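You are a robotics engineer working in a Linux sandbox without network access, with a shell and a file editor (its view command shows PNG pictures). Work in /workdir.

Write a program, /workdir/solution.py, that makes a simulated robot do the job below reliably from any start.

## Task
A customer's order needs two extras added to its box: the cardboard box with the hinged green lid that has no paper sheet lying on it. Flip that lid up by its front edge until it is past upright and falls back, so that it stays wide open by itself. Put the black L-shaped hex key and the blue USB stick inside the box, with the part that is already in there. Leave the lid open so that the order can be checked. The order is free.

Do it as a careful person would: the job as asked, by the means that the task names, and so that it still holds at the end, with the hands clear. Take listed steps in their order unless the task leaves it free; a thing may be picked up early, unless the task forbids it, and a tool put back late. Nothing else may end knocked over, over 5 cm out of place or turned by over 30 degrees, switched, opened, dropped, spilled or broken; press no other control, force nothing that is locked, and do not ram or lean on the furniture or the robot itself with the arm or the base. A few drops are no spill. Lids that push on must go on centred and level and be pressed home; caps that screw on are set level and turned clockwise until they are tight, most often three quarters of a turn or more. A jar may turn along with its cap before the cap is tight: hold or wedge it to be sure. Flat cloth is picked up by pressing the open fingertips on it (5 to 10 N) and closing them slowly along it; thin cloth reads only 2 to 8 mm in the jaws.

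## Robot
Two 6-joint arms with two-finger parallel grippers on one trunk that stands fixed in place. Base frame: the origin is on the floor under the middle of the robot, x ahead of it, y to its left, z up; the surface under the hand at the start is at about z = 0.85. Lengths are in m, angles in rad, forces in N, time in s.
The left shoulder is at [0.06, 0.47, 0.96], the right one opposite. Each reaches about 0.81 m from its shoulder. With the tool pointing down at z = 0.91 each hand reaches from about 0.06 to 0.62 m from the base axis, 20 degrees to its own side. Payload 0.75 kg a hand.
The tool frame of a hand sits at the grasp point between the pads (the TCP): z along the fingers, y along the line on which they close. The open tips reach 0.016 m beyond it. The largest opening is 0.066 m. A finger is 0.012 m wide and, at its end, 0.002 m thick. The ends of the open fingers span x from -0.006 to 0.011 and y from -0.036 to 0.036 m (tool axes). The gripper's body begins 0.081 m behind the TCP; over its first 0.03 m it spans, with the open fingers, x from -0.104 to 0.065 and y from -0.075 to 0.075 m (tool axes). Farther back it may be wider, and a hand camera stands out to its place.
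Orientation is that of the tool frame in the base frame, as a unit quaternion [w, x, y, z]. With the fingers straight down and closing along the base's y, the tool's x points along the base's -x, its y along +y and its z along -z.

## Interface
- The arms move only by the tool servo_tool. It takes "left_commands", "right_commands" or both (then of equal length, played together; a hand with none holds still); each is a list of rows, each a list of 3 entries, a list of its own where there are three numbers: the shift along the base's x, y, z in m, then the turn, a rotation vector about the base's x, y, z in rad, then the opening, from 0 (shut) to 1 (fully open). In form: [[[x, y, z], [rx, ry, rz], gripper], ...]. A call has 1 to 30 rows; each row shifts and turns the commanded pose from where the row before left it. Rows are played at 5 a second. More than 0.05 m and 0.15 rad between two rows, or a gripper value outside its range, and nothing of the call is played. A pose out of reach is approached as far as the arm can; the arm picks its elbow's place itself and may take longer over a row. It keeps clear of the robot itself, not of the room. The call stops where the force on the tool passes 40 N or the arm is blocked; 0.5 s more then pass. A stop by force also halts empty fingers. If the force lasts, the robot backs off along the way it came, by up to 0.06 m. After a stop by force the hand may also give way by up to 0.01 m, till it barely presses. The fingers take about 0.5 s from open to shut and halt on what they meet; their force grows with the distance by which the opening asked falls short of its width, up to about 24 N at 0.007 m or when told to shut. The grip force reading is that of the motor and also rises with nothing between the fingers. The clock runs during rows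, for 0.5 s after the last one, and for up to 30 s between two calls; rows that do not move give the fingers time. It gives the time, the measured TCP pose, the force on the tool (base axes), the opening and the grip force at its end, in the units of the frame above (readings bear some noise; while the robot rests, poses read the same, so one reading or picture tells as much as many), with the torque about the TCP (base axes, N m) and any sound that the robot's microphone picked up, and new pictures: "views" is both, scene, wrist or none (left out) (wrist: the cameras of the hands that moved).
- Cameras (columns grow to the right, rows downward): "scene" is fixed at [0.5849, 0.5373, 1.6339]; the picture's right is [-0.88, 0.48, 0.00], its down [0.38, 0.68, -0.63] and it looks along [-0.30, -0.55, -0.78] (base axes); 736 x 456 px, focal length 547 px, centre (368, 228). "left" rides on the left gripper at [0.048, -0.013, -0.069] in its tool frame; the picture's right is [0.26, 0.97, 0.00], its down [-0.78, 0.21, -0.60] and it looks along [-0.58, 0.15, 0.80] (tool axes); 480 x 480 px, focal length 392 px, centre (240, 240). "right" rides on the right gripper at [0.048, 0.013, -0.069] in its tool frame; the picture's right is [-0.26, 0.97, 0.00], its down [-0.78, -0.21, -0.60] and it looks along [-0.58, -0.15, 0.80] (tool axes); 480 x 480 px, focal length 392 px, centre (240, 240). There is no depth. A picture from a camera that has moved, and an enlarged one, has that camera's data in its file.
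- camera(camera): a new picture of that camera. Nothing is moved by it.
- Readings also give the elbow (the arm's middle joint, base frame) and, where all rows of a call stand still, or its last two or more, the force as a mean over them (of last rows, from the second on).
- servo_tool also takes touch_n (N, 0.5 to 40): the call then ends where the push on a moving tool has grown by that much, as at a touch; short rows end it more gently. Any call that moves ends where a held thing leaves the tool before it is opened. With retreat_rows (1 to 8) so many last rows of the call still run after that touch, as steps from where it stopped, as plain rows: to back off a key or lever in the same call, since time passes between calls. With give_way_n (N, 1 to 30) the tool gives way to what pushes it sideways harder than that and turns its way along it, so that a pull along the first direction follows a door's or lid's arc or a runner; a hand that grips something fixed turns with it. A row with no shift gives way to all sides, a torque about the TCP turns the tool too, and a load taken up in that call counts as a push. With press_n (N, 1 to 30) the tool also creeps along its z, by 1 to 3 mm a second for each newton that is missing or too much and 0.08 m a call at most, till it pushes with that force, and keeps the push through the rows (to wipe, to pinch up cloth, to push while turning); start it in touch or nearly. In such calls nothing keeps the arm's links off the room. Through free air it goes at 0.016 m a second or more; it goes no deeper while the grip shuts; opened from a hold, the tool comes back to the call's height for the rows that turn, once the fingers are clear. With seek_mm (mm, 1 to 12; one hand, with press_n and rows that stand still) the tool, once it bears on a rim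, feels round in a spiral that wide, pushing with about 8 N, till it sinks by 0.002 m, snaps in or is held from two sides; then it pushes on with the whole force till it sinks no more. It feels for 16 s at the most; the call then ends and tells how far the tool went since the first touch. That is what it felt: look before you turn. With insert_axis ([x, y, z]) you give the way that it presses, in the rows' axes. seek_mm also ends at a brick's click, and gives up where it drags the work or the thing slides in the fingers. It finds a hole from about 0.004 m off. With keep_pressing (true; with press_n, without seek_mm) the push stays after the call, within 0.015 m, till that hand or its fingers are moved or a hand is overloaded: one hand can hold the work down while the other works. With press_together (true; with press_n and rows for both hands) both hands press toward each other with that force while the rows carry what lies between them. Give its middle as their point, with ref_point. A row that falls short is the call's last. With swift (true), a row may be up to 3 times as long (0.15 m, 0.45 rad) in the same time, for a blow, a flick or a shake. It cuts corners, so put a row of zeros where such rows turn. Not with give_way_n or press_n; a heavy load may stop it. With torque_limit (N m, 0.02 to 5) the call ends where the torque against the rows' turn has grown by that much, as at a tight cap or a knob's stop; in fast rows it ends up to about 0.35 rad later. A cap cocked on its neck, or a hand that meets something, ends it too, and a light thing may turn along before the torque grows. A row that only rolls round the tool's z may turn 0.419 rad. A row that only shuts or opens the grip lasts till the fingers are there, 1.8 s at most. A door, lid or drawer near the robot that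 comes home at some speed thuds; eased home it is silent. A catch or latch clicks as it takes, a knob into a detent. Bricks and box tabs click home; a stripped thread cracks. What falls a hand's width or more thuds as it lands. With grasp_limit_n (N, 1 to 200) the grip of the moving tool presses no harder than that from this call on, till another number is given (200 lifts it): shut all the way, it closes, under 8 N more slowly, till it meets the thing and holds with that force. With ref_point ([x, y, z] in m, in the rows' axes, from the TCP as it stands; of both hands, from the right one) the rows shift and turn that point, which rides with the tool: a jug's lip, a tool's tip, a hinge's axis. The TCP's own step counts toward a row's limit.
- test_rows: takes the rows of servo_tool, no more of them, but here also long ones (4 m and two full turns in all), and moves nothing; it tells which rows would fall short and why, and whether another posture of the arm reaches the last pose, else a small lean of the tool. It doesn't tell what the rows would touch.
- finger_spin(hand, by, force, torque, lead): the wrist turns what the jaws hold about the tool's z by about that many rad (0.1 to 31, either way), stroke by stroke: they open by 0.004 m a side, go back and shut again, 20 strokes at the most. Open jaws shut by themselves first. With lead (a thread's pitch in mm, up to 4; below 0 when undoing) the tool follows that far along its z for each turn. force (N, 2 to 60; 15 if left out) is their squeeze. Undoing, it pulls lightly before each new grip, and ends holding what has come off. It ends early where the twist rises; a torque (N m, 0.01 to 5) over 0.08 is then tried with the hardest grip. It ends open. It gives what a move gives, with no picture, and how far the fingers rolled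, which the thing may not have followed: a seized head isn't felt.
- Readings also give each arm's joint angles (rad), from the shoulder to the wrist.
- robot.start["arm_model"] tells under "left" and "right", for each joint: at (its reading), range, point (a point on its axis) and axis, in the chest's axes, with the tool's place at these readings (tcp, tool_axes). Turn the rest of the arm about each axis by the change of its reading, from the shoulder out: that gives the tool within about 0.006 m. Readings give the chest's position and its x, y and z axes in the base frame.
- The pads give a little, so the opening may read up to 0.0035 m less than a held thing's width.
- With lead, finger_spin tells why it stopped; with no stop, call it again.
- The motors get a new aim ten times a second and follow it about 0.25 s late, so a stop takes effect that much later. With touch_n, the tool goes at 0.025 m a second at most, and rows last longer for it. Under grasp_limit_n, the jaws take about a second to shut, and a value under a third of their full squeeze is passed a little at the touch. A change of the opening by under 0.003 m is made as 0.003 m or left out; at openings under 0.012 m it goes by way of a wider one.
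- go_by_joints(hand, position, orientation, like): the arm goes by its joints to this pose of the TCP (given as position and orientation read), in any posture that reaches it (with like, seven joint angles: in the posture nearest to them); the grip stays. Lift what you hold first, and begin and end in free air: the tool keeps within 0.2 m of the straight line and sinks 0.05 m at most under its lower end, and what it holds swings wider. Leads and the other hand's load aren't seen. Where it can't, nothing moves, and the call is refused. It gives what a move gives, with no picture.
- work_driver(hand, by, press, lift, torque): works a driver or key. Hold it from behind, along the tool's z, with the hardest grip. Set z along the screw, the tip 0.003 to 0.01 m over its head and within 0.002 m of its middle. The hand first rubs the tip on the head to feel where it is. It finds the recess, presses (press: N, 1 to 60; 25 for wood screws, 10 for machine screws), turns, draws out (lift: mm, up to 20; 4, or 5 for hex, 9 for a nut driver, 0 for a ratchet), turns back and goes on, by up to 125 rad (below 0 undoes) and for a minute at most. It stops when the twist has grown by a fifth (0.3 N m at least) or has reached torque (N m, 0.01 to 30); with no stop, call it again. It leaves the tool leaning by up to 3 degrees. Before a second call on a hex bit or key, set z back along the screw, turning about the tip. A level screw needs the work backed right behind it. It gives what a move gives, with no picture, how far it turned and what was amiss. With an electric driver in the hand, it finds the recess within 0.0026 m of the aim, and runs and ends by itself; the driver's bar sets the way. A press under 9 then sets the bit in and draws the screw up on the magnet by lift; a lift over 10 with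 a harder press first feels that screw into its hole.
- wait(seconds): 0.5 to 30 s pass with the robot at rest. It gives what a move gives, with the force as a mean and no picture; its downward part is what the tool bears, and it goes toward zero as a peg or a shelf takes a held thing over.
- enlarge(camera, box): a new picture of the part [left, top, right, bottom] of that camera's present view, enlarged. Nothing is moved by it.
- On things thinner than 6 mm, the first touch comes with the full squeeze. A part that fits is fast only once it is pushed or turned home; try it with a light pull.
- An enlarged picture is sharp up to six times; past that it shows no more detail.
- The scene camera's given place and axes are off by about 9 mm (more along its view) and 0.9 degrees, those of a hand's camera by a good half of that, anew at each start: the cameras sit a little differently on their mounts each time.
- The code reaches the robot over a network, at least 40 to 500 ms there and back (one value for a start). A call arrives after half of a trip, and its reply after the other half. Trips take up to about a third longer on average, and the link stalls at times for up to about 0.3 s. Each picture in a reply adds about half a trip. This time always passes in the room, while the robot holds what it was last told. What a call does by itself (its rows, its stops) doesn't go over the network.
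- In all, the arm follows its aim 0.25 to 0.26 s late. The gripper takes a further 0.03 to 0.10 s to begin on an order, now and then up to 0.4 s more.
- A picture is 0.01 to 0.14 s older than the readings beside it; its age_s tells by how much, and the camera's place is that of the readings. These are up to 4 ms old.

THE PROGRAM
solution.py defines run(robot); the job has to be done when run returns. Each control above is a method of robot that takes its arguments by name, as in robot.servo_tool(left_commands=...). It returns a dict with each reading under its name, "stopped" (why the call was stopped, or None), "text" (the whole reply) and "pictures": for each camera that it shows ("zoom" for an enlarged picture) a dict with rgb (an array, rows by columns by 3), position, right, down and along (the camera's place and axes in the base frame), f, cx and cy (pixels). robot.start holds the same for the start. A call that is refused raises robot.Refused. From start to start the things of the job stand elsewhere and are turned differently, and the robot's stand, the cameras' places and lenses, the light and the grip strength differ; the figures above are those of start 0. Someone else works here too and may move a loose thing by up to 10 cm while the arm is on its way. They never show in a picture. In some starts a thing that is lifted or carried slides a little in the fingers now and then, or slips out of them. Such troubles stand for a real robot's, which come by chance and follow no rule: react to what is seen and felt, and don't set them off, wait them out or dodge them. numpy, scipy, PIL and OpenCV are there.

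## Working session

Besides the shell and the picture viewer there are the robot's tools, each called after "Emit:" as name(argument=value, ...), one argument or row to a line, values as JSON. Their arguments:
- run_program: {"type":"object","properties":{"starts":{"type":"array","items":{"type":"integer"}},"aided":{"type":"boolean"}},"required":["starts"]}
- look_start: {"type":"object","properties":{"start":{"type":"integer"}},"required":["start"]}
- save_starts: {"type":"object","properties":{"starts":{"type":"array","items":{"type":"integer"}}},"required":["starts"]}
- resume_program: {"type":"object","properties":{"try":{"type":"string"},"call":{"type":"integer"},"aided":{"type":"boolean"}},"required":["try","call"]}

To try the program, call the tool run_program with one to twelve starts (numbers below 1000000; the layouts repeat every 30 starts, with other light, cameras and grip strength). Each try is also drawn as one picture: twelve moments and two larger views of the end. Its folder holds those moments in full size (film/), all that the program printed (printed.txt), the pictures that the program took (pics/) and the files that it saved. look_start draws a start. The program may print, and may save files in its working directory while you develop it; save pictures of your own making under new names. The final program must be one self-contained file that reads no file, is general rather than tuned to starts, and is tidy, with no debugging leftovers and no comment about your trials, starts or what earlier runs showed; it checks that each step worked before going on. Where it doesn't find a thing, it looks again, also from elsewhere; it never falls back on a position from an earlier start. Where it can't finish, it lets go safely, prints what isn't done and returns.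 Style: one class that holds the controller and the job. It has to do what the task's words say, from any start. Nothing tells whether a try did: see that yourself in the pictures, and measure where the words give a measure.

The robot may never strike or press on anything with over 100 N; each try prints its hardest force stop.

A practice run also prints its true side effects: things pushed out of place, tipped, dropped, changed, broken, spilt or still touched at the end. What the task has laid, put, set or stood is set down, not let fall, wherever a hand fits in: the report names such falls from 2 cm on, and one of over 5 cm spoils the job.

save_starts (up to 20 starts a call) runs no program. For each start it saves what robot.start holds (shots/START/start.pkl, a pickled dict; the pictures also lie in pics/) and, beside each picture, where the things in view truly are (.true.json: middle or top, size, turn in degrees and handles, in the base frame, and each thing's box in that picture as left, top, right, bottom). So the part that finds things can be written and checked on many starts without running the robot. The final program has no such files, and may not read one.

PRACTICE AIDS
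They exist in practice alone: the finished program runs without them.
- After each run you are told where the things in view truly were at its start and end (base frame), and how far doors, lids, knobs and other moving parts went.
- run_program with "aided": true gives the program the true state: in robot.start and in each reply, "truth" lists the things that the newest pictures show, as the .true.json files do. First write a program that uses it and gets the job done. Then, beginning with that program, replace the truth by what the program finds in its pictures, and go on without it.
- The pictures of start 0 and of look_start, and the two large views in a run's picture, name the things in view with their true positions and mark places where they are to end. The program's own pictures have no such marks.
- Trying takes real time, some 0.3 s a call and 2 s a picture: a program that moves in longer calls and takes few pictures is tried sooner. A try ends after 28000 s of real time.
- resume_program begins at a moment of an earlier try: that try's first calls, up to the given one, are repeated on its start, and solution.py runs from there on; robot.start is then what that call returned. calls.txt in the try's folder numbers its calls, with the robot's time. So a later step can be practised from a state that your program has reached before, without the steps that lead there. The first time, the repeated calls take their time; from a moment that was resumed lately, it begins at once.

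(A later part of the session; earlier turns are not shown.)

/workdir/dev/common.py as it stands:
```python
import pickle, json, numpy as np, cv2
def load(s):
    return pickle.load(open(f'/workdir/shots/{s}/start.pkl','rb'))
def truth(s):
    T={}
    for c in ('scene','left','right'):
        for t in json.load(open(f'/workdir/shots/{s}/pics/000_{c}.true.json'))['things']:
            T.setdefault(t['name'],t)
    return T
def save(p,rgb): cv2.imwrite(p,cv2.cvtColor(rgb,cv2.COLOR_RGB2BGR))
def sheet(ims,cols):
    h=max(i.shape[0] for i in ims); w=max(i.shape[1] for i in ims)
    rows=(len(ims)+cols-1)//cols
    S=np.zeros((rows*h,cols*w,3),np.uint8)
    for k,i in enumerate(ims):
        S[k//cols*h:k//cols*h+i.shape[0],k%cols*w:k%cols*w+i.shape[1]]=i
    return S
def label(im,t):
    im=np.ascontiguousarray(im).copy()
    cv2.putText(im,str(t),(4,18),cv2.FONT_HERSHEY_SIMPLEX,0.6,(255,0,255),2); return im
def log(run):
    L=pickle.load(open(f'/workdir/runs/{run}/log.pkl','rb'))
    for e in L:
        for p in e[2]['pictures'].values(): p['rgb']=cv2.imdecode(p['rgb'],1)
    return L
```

Emit:
run_program(
  starts=[136,137,138,139,140,141],
)

```text
start 136: the program ran to its end; ended at 131 s after 85 calls; force stops 0; side effects: none; picture: runs/035_start136/film.png
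truly, at the start (base frame, m): large stock box lid middle [0.356, 0.1, 0.91], turned to -0.0 degrees (shut 0.0, open 165.0); hex key middle [0.294, 0.326, 0.852], turned -104.0 degrees; usb stick middle [0.325, -0.202, 0.854], turned -8.0 degrees; large stock box middle [0.36, 0.1, 0.88], turned -90.0 degrees; rubber stamp middle [0.53, -0.04, 0.889], turned -82.0 degrees; ink pad middle [0.59, -0.14, 0.858], turned -94.0 degrees; demo flyer middle [0.385, 0.52, 0.85], its own corners [[0.3, 0.423, 0.85], [0.448, 0.408, 0.85], [0.47, 0.617, 0.85], [0.322, 0.632, 0.85]], 100% lying open; pen middle [0.59, 0.27, 0.855], turned -10.0 degrees; index card middle [0.53, -0.32, 0.851], turned -85.0 degrees
truly, at the end (base frame, m): large stock box lid middle [0.481, 0.096, 0.928], turned to 165.0 degrees (shut 0.0, open 165.0); hex key middle [0.384, 0.107, 0.89], turned -91.0 degrees; large stock box top [0.368, 0.097, 0.852], turned -91.0 degrees; usb stick middle [0.342, 0.076, 0.892], turned -93.0 degrees; demo flyer middle [0.385, 0.52, 0.85], its own corners [[0.3, 0.423, 0.85], [0.448, 0.408, 0.85], [0.47, 0.617, 0.85], [0.322, 0.632, 0.85]], 100% lying open; index card middle [0.53, -0.32, 0.851], turned -85.0 degrees; rubber stamp middle [0.53, -0.04, 0.889], turned -82.0 degrees; ink pad middle [0.59, -0.14, 0.858], turned -94.0 degrees; water bottle middle [0.54, -0.46, 0.956], turned -70.0 degrees; grey laptop right key middle [0.625, 0.423, 0.873], slid to -0.0 (shut 0.0, open 0.002); large guide block middle [0.369, 0.098, 0.87], turned -89.0 degrees; large stock box middle [0.368, 0.097, 0.88], turned -91.0 degrees; pen middle [0.59, 0.27, 0.855], turned -10.0 degrees; grey laptop end key middle [0.642, 0.423, 0.873], slid to -0.0 (shut 0.0, open 0.002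); grey laptop shift key middle [0.642, 0.457, 0.873], slid to -0.0 (shut 0.0, open 0.002); grey laptop pgdn key middle [0.66, 0.423, 0.873], slid to -0.0 (shut 0.0, open 0.002)
truly, parts that move: large stock box lid turns from 0 (shut) to 165 (open) degrees: -0 at the start, -0 to 165 on the way, 165 at the end; grey laptop right key slides from 0 (shut) to 2 (open) mm: -0 at the start, -0 to -0 on the way, -0 at the end; grey laptop down key slides from 0 (shut) to 2 (open) mm: -0 at the start, -0 to -0 on the way, -0 at the end; grey laptop up key slides from 0 (shut) to 2 (open) mm: -0 at the start, -0 to -0 on the way, -0 at the end; grey laptop left key slides from 0 (shut) to 2 (open) mm: -0 at the start, -0 to -0 on the way, -0 at the end; grey laptop ctrl key slides from 0 (shut) to 2 (open) mm: -0 at the start, -0 to -0 on the way, -0 at the end; kitchen scale tare button slides from 0 (shut) to 2 (open) mm: -0 at the start, -0 to -0 on the way, -0 at the end; grey laptop end key slides from 0 (shut) to 2 (open) mm: -0 at the start, -0 to -0 on the way, -0 at the end

start 137: the program ran to its end; ended at 150 s after 99 calls; force stops 0; side effects: none; picture: runs/035_start137/film.png
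truly, at the start (base frame, m): large stock box lid middle [0.306, 0.05, 0.91], turned to -0.0 degrees (shut 0.0, open 165.0); hex key middle [0.371, 0.258, 0.852], turned 169.0 degrees; usb stick middle [0.311, -0.13, 0.854], turned -112.0 degrees; large stock box middle [0.31, 0.05, 0.88], turned -90.0 degrees; rubber stamp middle [0.48, -0.09, 0.889], turned -82.0 degrees; kitchen scale tare button middle [0.477, 0.02, 0.869], slid to -0.0 (shut 0.0, open 0.002); pen middle [0.54, 0.22, 0.855], turned -10.0 degrees; ink pad middle [0.54, -0.19, 0.858], turned -94.0 degrees; kitchen scale middle [0.56, 0.08, 0.859], turned -87.0 degrees; demo flyer middle [0.335, 0.47, 0.85], its own corners [[0.251, 0.373, 0.85], [0.398, 0.358, 0.85], [0.42, 0.567, 0.85], [0.272, 0.582, 0.85]], 100% lying open; grey laptop right key middle [0.575, 0.373, 0.873], slid to -0.0 (shut 0.0, open 0.002); grey laptop down key middle [0.575, 0.391, 0.873], slid to -0.0 (shut 0.0, open 0.002); grey laptop end key middle [0.593, 0.373, 0.873], slid to -0.0 (shut 0.0, open 0.002); grey laptop up key middle [0.574, 0.409, 0.873], slid to -0.0 (shut 0.0, open 0.002); grey laptop pgdn key middle [0.61, 0.373, 0.873], slid to -0.0 (shut 0.0, open 0.002); grey laptop left key middle [0.574, 0.426, 0.873], slid to -0.0 (shut 0.0, open 0.002)
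truly, at the end (base frame, m): large stock box lid middle [0.431, 0.047, 0.929], turned to 164.9 degrees (shut 0.0, open 165.0); hex key middle [0.336, 0.03, 0.89], turned 89.0 degrees; large stock box top [0.318, 0.048, 0.852], turned -91.0 degrees; usb stick middle [0.291, 0.029, 0.892], turned -90.0 degrees; demo flyer middle [0.335, 0.47, 0.85], its own corners [[0.251, 0.373, 0.85], [0.398, 0.358, 0.85], [0.42, 0.567, 0.85], [0.272, 0.582, 0.85]], 100% lying open; index card middle [0.48, -0.37, 0.851], turned -85.0 degrees; rubber stamp middle [0.48, -0.09, 0.889], turned -82.0 degrees; ink pad middle [0.54, -0.19, 0.858], turned -94.0 degrees; water bottle middle [0.49, -0.51, 0.956], turned -70.0 degrees; grey laptop right key middle [0.575, 0.373, 0.873], slid to -0.0 (shut 0.0, open 0.002); large guide block middle [0.318, 0.048, 0.87], turned -89.0 degrees; large stock box middle [0.318, 0.048, 0.88], turned -91.0 degrees; pen middle [0.54, 0.22, 0.855], turned -10.0 degrees; grey laptop shift key middle [0.592, 0.407, 0.873], slid to -0.0 (shut 0.0, open 0.002); grey laptop pgdn key middle [0.61, 0.373, 0.873], slid to -0.0 (shut 0.0, open 0.002); grey laptop space key middle [0.573, 0.522, 0.873], slid to -0.0 (shut 0.0, open 0.002)
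truly, parts that move: large stock box lid turns from 0 (shut) to 165 (open) degrees: -0 at the start, -0 to 164.9 on the way, 164.9 at the end; kitchen scale tare button slides from 0 (shut) to 2 (open) mm: -0 at the start, -0 to -0 on the way, -0 at the end; grey laptop right key slides from 0 (shut) to 2 (open) mm: -0 at the start, -0 to -0 on the way, -0 at the end; grey laptop down key slides from 0 (shut) to 2 (open) mm: -0 at the start, -0 to -0 on the way, -0 at the end; grey laptop end key slides from 0 (shut) to 2 (open) mm: -0 at the start, -0 to -0 on the way, -0 at the end; grey laptop up key slides from 0 (shut) to 2 (open) mm: -0 at the start, -0 to -0 on the way, -0 at the end; grey laptop pgdn key slides from 0 (shut) to 2 (open) mm: -0 at the start, -0 to -0 on the way, -0 at the end; grey laptop left key slides from 0 (shut) to 2 (open) mm: -0 at the start, -0 to -0 on the way, -0 at the end

start 138: the program ran to its end; ended at 154 s after 87 calls; force stops 0; side effects: none; picture: runs/035_start138/film.png
truly, at the start (base frame, m): large stock box lid middle [0.306, 0.05, 0.91], turned to -0.0 degrees (shut 0.0, open 165.0); hex key middle [0.283, 0.289, 0.852], turned 18.0 degrees; usb stick middle [0.293, -0.12, 0.854], turned -137.0 degrees; large stock box middle [0.31, 0.05, 0.88], turned -90.0 degrees; rubber stamp middle [0.48, -0.09, 0.889], turned -82.0 degrees; kitchen scale tare button middle [0.477, 0.02, 0.869], slid to -0.0 (shut 0.0, open 0.002); pen middle [0.54, 0.22, 0.855], turned -10.0 degrees; demo flyer middle [0.335, 0.47, 0.85], its own corners [[0.251, 0.373, 0.85], [0.398, 0.358, 0.85], [0.42, 0.567, 0.85], [0.272, 0.582, 0.85]], 100% lying open; grey laptop right key middle [0.575, 0.373,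 0.873], slid to -0.0 (shut 0.0, open 0.002); grey laptop down key middle [0.575, 0.391, 0.873], slid to -0.0 (shut 0.0, open 0.002); grey laptop end key middle [0.593, 0.373, 0.873], slid to -0.0 (shut 0.0, open 0.002); ink pad middle [0.54, -0.19, 0.858], turned -94.0 degrees; grey laptop up key middle [0.574, 0.409, 0.873], slid to -0.0 (shut 0.0, open 0.002); grey laptop left key middle [0.574, 0.426, 0.873], slid to -0.0 (shut 0.0, open 0.002); kitchen scale middle [0.56, 0.08, 0.859], turned -87.0 degrees; grey laptop shift key middle [0.592, 0.407, 0.873], slid to -0.0 (shut 0.0, open 0.002)
truly, at the end (base frame, m): large stock box lid middle [0.436, 0.04, 0.93], turned to 164.0 degrees (shut 0.0, open 165.0); hex key middle [0.326, 0.038, 0.89], turned 85.0 degrees; large stock box top [0.324, 0.049, 0.852], turned -95.0 degrees; usb stick middle [0.295, 0.033, 0.892], turned -95.0 degrees; demo flyer middle [0.335, 0.47, 0.85], its own corners [[0.251, 0.373, 0.85], [0.398, 0.358, 0.85], [0.42, 0.567, 0.85], [0.272, 0.582, 0.85]], 100% lying open; index card middle [0.48, -0.37, 0.851], turned -85.0 degrees; rubber stamp middle [0.48, -0.09, 0.889], turned -82.0 degrees; ink pad middle [0.54, -0.19, 0.858], turned -94.0 degrees; water bottle middle [0.49, -0.51, 0.956], turned -70.0 degrees; large stock box middle [0.324, 0.049, 0.88], turned -95.0 degrees; large guide block middle [0.323, 0.049, 0.87], turned -92.0 degrees; pen middle [0.54, 0.22, 0.855], turned -10.0 degrees; grey laptop shift key middle [0.592, 0.407, 0.873], slid to -0.0 (shut 0.0, open 0.002); grey laptop space key middle [0.573, 0.522, 0.873], slid to -0.0 (shut 0.0, open 0.002); grey laptop enter key middle [0.61, 0.402, 0.873], slid to -0.0 (shut 0.0, open 0.002); kitchen scale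 tare button middle [0.477, 0.02, 0.869], slid to -0.0 (shut 0.0, open 0.002)
truly, parts that move: large stock box lid turns from 0 (shut) to 165 (open) degrees: -0 at the start, -0 to 164 on the way, 164 at the end; kitchen scale tare button slides from 0 (shut) to 2 (open) mm: -0 at the start, -0 to -0 on the way, -0 at the end; grey laptop right key slides from 0 (shut) to 2 (open) mm: -0 at the start, -0 to -0 on the way, -0 at the end; grey laptop down key slides from 0 (shut) to 2 (open) mm: -0 at the start, -0 to -0 on the way, -0 at the end; grey laptop end key slides from 0 (shut) to 2 (open) mm: -0 at the start, -0 to -0 on the way, -0 at the end; grey laptop up key slides from 0 (shut) to 2 (open) mm: -0 at the start, -0 to -0 on the way, -0 at the end; grey laptop left key slides from 0 (shut) to 2 (open) mm: -0 at the start, -0 to -0 on the way, -0 at the end; grey laptop shift key slides from 0 (shut) to 2 (open) mm: -0 at the start, -0 to -0 on the way, -0 at the end

start 139: the program ran to its end; ended at 160 s after 101 calls; force stops 0; side effects: none; picture: runs/035_start139/film.png
truly, at the start (base frame, m): large stock box lid middle [0.356, 0.05, 0.91], turned to -0.0 degrees (shut 0.0, open 165.0); hex key middle [0.316, 0.196, 0.852], turned -88.0 degrees; usb stick middle [0.433, -0.224, 0.854], turned 73.0 degrees; large stock box middle [0.36, 0.05, 0.88], turned -90.0 degrees; rubber stamp middle [0.53, -0.09, 0.889], turned -82.0 degrees; kitchen scale tare button middle [0.527, 0.02, 0.869], slid to -0.0 (shut 0.0, open 0.002); ink pad middle [0.59, -0.19, 0.858], turned -94.0 degrees; pen middle [0.59, 0.22, 0.855], turned -10.0 degrees
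truly, at the end (base frame, m): large stock box lid middle [0.487, 0.049, 0.931], turned to 162.9 degrees (shut 0.0, open 165.0); hex key middle [0.392, 0.059, 0.89], turned -91.0 degrees; usb stick middle [0.353, 0.054, 0.892], turned 94.0 degrees; demo flyer middle [0.385, 0.47, 0.85], its own corners [[0.301, 0.373, 0.85], [0.448, 0.358, 0.85], [0.47, 0.567, 0.85], [0.322, 0.582, 0.85]], 100% lying open; index card middle [0.53, -0.37, 0.851], turned -85.0 degrees; rubber stamp middle [0.53, -0.09, 0.889], turned -82.0 degrees; ink pad middle [0.59, -0.19, 0.858], turned -94.0 degrees; water bottle middle [0.54, -0.51, 0.956], turned -70.0 degrees; grey laptop right key middle [0.625, 0.373, 0.873], slid to -0.0 (shut 0.0, open 0.002); pen middle [0.59, 0.22, 0.855], turned -10.0 degrees; large guide block middle [0.375, 0.05, 0.87], turned -88.0 degrees; large stock box middle [0.375, 0.05, 0.88], turned -90.0 degrees; grey laptop shift key middle [0.642, 0.407, 0.873], slid to -0.0 (shut 0.0, open 0.002); grey laptop pgdn key middle [0.66, 0.373, 0.873], slid to -0.0 (shut 0.0, open 0.002); grey laptop space key middle [0.623, 0.522, 0.873], slid to -0.0 (shut 0.0, open 0.002); grey laptop enter key middle [0.66, 0.402, 0.873], slid to -0.0 (shut 0.0, open 0.002)
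truly, parts that move: large stock box lid turns from 0 (shut) to 165 (open) degrees: -0 at the start, -0 to 162.9 on the way, 162.9 at the end; kitchen scale tare button slides from 0 (shut) to 2 (open) mm: -0 at the start, -0 to -0 on the way, -0 at the end; grey laptop up key slides from 0 (shut) to 2 (open) mm: -0 at the start, -0 to -0 on the way, -0 at the end; grey laptop down key slides from 0 (shut) to 2 (open) mm: -0 at the start, -0 to -0 on the way, -0 at the end; grey laptop left key slides from 0 (shut) to 2 (open) mm: -0 at the start, -0 to -0 on the way, -0 at the end; grey laptop right key slides from 0 (shut) to 2 (open) mm: -0 at the start, -0 to -0 on the way, -0 at the end; grey laptop ctrl key slides from 0 (shut) to 2 (open) mm: -0 at the start, -0 to -0 on the way, -0 at the end; grey laptop alt key slides from 0 (shut) to 2 (open) mm: -0 at the start, -0 to -0 on the way, -0 at the end

start 140: the program ran to its end; ended at 140 s after 85 calls; force stops 0; side effects: none; picture: runs/035_start140/film.png
truly, at the start (base frame, m): large stock box lid middle [0.306, 0.05, 0.91], turned to -0.0 degrees (shut 0.0, open 165.0); hex key middle [0.372, 0.199, 0.852], turned -20.0 degrees; usb stick middle [0.279, -0.099, 0.854], turned 102.0 degrees; large stock box middle [0.31, 0.05, 0.88], turned -90.0 degrees; rubber stamp middle [0.48, -0.09, 0.889], turned -82.0 degrees; kitchen scale tare button middle [0.477, 0.02, 0.869], slid to -0.0 (shut 0.0, open 0.002); ink pad middle [0.54, -0.19, 0.858], turned -94.0 degrees; pen middle [0.54, 0.22, 0.855], turned -10.0 degrees; kitchen scale middle [0.56, 0.08, 0.859], turned -87.0 degrees; index card middle [0.48, -0.37, 0.851], turned -85.0 degrees; demo flyer middle [0.335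, 0.47, 0.85], its own corners [[0.251, 0.373, 0.85], [0.398, 0.358, 0.85], [0.42, 0.567, 0.85], [0.272, 0.582, 0.85]], 100% lying open
truly, at the end (base frame, m): large stock box lid middle [0.435, 0.047, 0.929], turned to 164.9 degrees (shut 0.0, open 165.0); hex key middle [0.338, 0.056, 0.889], turned -91.0 degrees; large stock box top [0.323, 0.051, 0.852], turned -92.0 degrees; usb stick middle [0.3, 0.049, 0.892], turned 88.0 degrees; demo flyer middle [0.335, 0.47, 0.85], its own corners [[0.251, 0.373, 0.85], [0.398, 0.358, 0.85], [0.42, 0.567, 0.85], [0.272, 0.582, 0.85]], 100% lying open; index card middle [0.48, -0.37, 0.851], turned -85.0 degrees; rubber stamp middle [0.48, -0.09, 0.889], turned -82.0 degrees; ink pad middle [0.54, -0.19, 0.858], turned -94.0 degrees; water bottle middle [0.49, -0.51, 0.956], turned -70.0 degrees; pen middle [0.54, 0.22, 0.855], turned -10.0 degrees; large guide block middle [0.322, 0.052, 0.87], turned -90.0 degrees; grey laptop end key middle [0.593, 0.373, 0.873], slid to -0.0 (shut 0.0, open 0.002); large stock box middle [0.323, 0.051, 0.88], turned -92.0 degrees; grey laptop shift key middle [0.592, 0.407, 0.873], slid to -0.0 (shut 0.0, open 0.002); grey laptop space key middle [0.573, 0.522, 0.873], slid to -0.0 (shut 0.0, open 0.002); grey laptop pgdn key middle [0.61, 0.373, 0.873], slid to -0.0 (shut 0.0, open 0.002)
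truly, parts that move: large stock box lid turns from 0 (shut) to 165 (open) degrees: -0 at the start, -0 to 164.9 on the way, 164.9 at the end; kitchen scale tare button slides from 0 (shut) to 2 (open) mm: -0 at the start, -0 to -0 on the way, -0 at the end; grey laptop down key slides from 0 (shut) to 2 (open) mm: -0 at the start, -0 to -0 on the way, -0 at the end; grey laptop up key slides from 0 (shut) to 2 (open) mm: -0 at the start, -0 to -0 on the way, -0 at the end; grey laptop right key slides from 0 (shut) to 2 (open) mm: -0 at the start, -0 to -0 on the way, -0 at the end; grey laptop shift key slides from 0 (shut) to 2 (open) mm: -0 at the start, -0 to -0 on the way, -0 at the end; grey laptop end key slides from 0 (shut) to 2 (open) mm: -0 at the start, -0 to -0 on the way, -0 at the end; grey laptop enter key slides from 0 (shut) to 2 (open) mm: -0 at the start, -0 to -0 on the way, -0 at the end

start 141: the program ran to its end; ended at 131 s after 85 calls; force stops 0; side effects: none; picture: runs/035_start141/film.png
truly, at the start (base frame, m): large stock box lid middle [0.356, 0.0, 0.91], turned to -0.0 degrees (shut 0.0, open 165.0); hex key middle [0.434, 0.23, 0.852], turned 157.0 degrees; usb stick middle [0.382, -0.323, 0.854], turned -30.0 degrees; large stock box middle [0.36, 0.0, 0.88], turned -90.0 degrees; rubber stamp middle [0.53, -0.14, 0.889], turned -82.0 degrees; kitchen scale tare button middle [0.527, -0.029, 0.869], slid to -0.0 (shut 0.0, open 0.002); pen middle [0.59, 0.17, 0.855], turned -10.0 degrees; demo flyer middle [0.385, 0.42, 0.85], its own corners [[0.3, 0.323, 0.85], [0.448, 0.308, 0.85], [0.47, 0.517, 0.85], [0.322, 0.532, 0.85]], 100% lying open; ink pad middle [0.59, -0.24, 0.858], turned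 -94.0 degrees; kitchen scale middle [0.61, 0.03, 0.859], turned -87.0 degrees
truly, at the end (base frame, m): large stock box lid middle [0.479, 0.0, 0.929], turned to 164.9 degrees (shut 0.0, open 165.0); hex key middle [0.381, 0.013, 0.89], turned -90.0 degrees; large stock box top [0.366, 0.0, 0.852], turned -90.0 degrees; usb stick middle [0.34, -0.017, 0.892], turned -88.0 degrees; demo flyer middle [0.385, 0.42, 0.85], its own corners [[0.3, 0.323, 0.85], [0.448, 0.308, 0.85], [0.47, 0.517, 0.85], [0.322, 0.532, 0.85]], 100% lying open; index card middle [0.53, -0.42, 0.851], turned -85.0 degrees; rubber stamp middle [0.53, -0.14, 0.889], turned -82.0 degrees; ink pad middle [0.59, -0.24, 0.858], turned -94.0 degrees; water bottle middle [0.54, -0.56, 0.956], turned -70.0 degrees; pen middle [0.59, 0.17, 0.855], turned -10.0 degrees; large guide block middle [0.365, 0.0, 0.87], turned -88.0 degrees; large stock box middle [0.366, 0.0, 0.88], turned -90.0 degrees; grey laptop shift key middle [0.642, 0.357, 0.873], slid to -0.0 (shut 0.0, open 0.002); grey laptop space key middle [0.623, 0.472, 0.873], slid to -0.0 (shut 0.0, open 0.002); grey laptop enter key middle [0.66, 0.352, 0.873], slid to -0.0 (shut 0.0, open 0.002); grey laptop middle [0.641, 0.439, 0.862], turned 1.0 degrees
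truly, parts that move: large stock box lid turns from 0 (shut) to 165 (open) degrees: -0 at the start, -0 to 164.9 on the way, 164.9 at the end; kitchen scale tare button slides from 0 (shut) to 2 (open) mm: -0 at the start, -0 to -0 on the way, -0 at the end; grey laptop ctrl key slides from 0 (shut) to 2 (open) mm: -0 at the start, -0 to -0 on the way, -0 at the end; grey laptop left key slides from 0 (shut) to 2 (open) mm: -0 at the start, -0 to -0 on the way, -0 at the end; grey laptop up key slides from 0 (shut) to 2 (open) mm: -0 at the start, -0 to -0 on the way, -0 at the end; grey laptop down key slides from 0 (shut) to 2 (open) mm: -0 at the start, -0 to -0 on the way, -0 at the end; grey laptop right key slides from 0 (shut) to 2 (open) mm: -0 at the start, -0 to -0 on the way, -0 at the end; grey laptop end key slides from 0 (shut) to 2 (open) mm: -0 at the start, -0 to -0 on the way, -0 at the end
```

```bash
cd /workdir; cat runs/03[345]*/printed.txt | wc -c; cmp solution.py runs/035_start141/solution.py && cmp solution.py runs/033_start112/solution.py && echo same; for s in 137 139; do echo $s $(ls runs/035_start$s/pics/*.png | xargs -n1 basename | grep -v '^00[0-2]' | sed 's/.png//; s/_left/l/; s/_right/r/; s/_scene/s/; s/^0*//' | tr '\n' ' '); done
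python - <<'P'
import sys,glob; sys.path.insert(0,'dev')
from common import *
ims=[]
for s,ns in ((126,(36,39,50)),(127,(43,47,58)),(129,(37,40,62)),(132,(39,42,54)),(135,(80,83,94)),(130,(37,47,50))):
    for n in ns:
        f=glob.glob(f'runs/034_start{s}/pics/{n:03d}_*.png')[0]
        ims.append(label(cv2.resize(cv2.imread(f)[...,::-1],(190,190),interpolation=cv2.INTER_AREA),f'{s}:{n}'))
save('v/rep34.png',sheet(ims,6))
P
```

```text
0
same
137 6s 8l 11l 13l 29l 32s 34l 35r 38l 41l 49l 50r 52l 55l 58l 71r 85l 87s 89r 90l 92r 96r 108l 120r
139 6s 8l 11l 14l 30l 33s 34l 36l 37r 40l 44l 51l 52r 55l 57l 62l 76r 89l 91s 93r 94l 96r 100r 111l 123r
```

View /workdir/v/rep34.png

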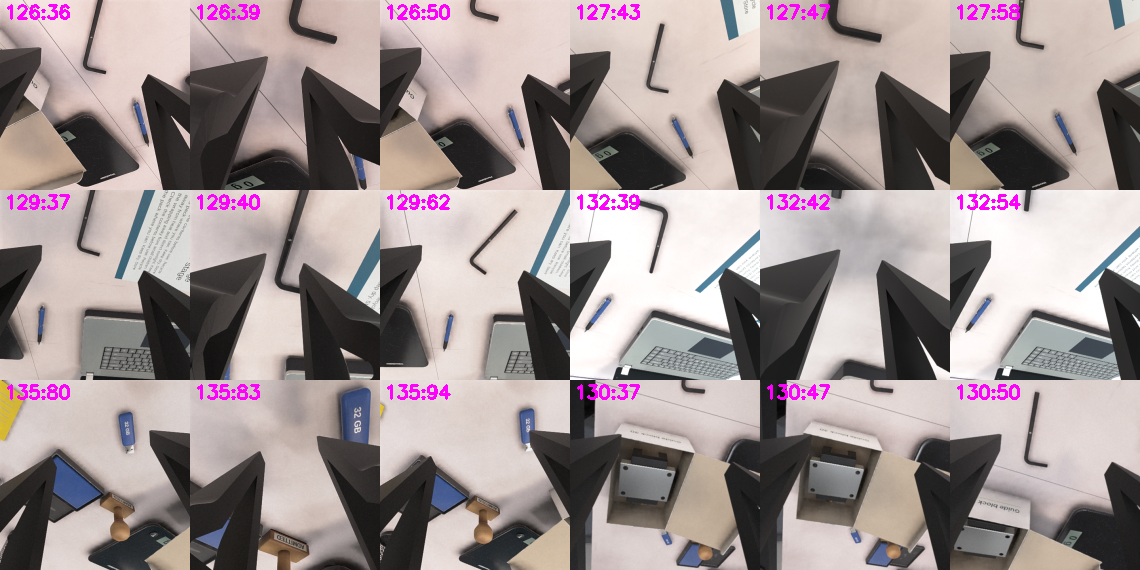

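```bash
cd /workdir && cmp solution.py dev/final.py && echo same_as_final; python3 -c "import ast;ast.parse(open('solution.py').read());print('parses')"; wc -l solution.py; grep -n "open(\|truth\|pickle" solution.py | head
```

```text
same_as_final
parses
959 solution.py
```

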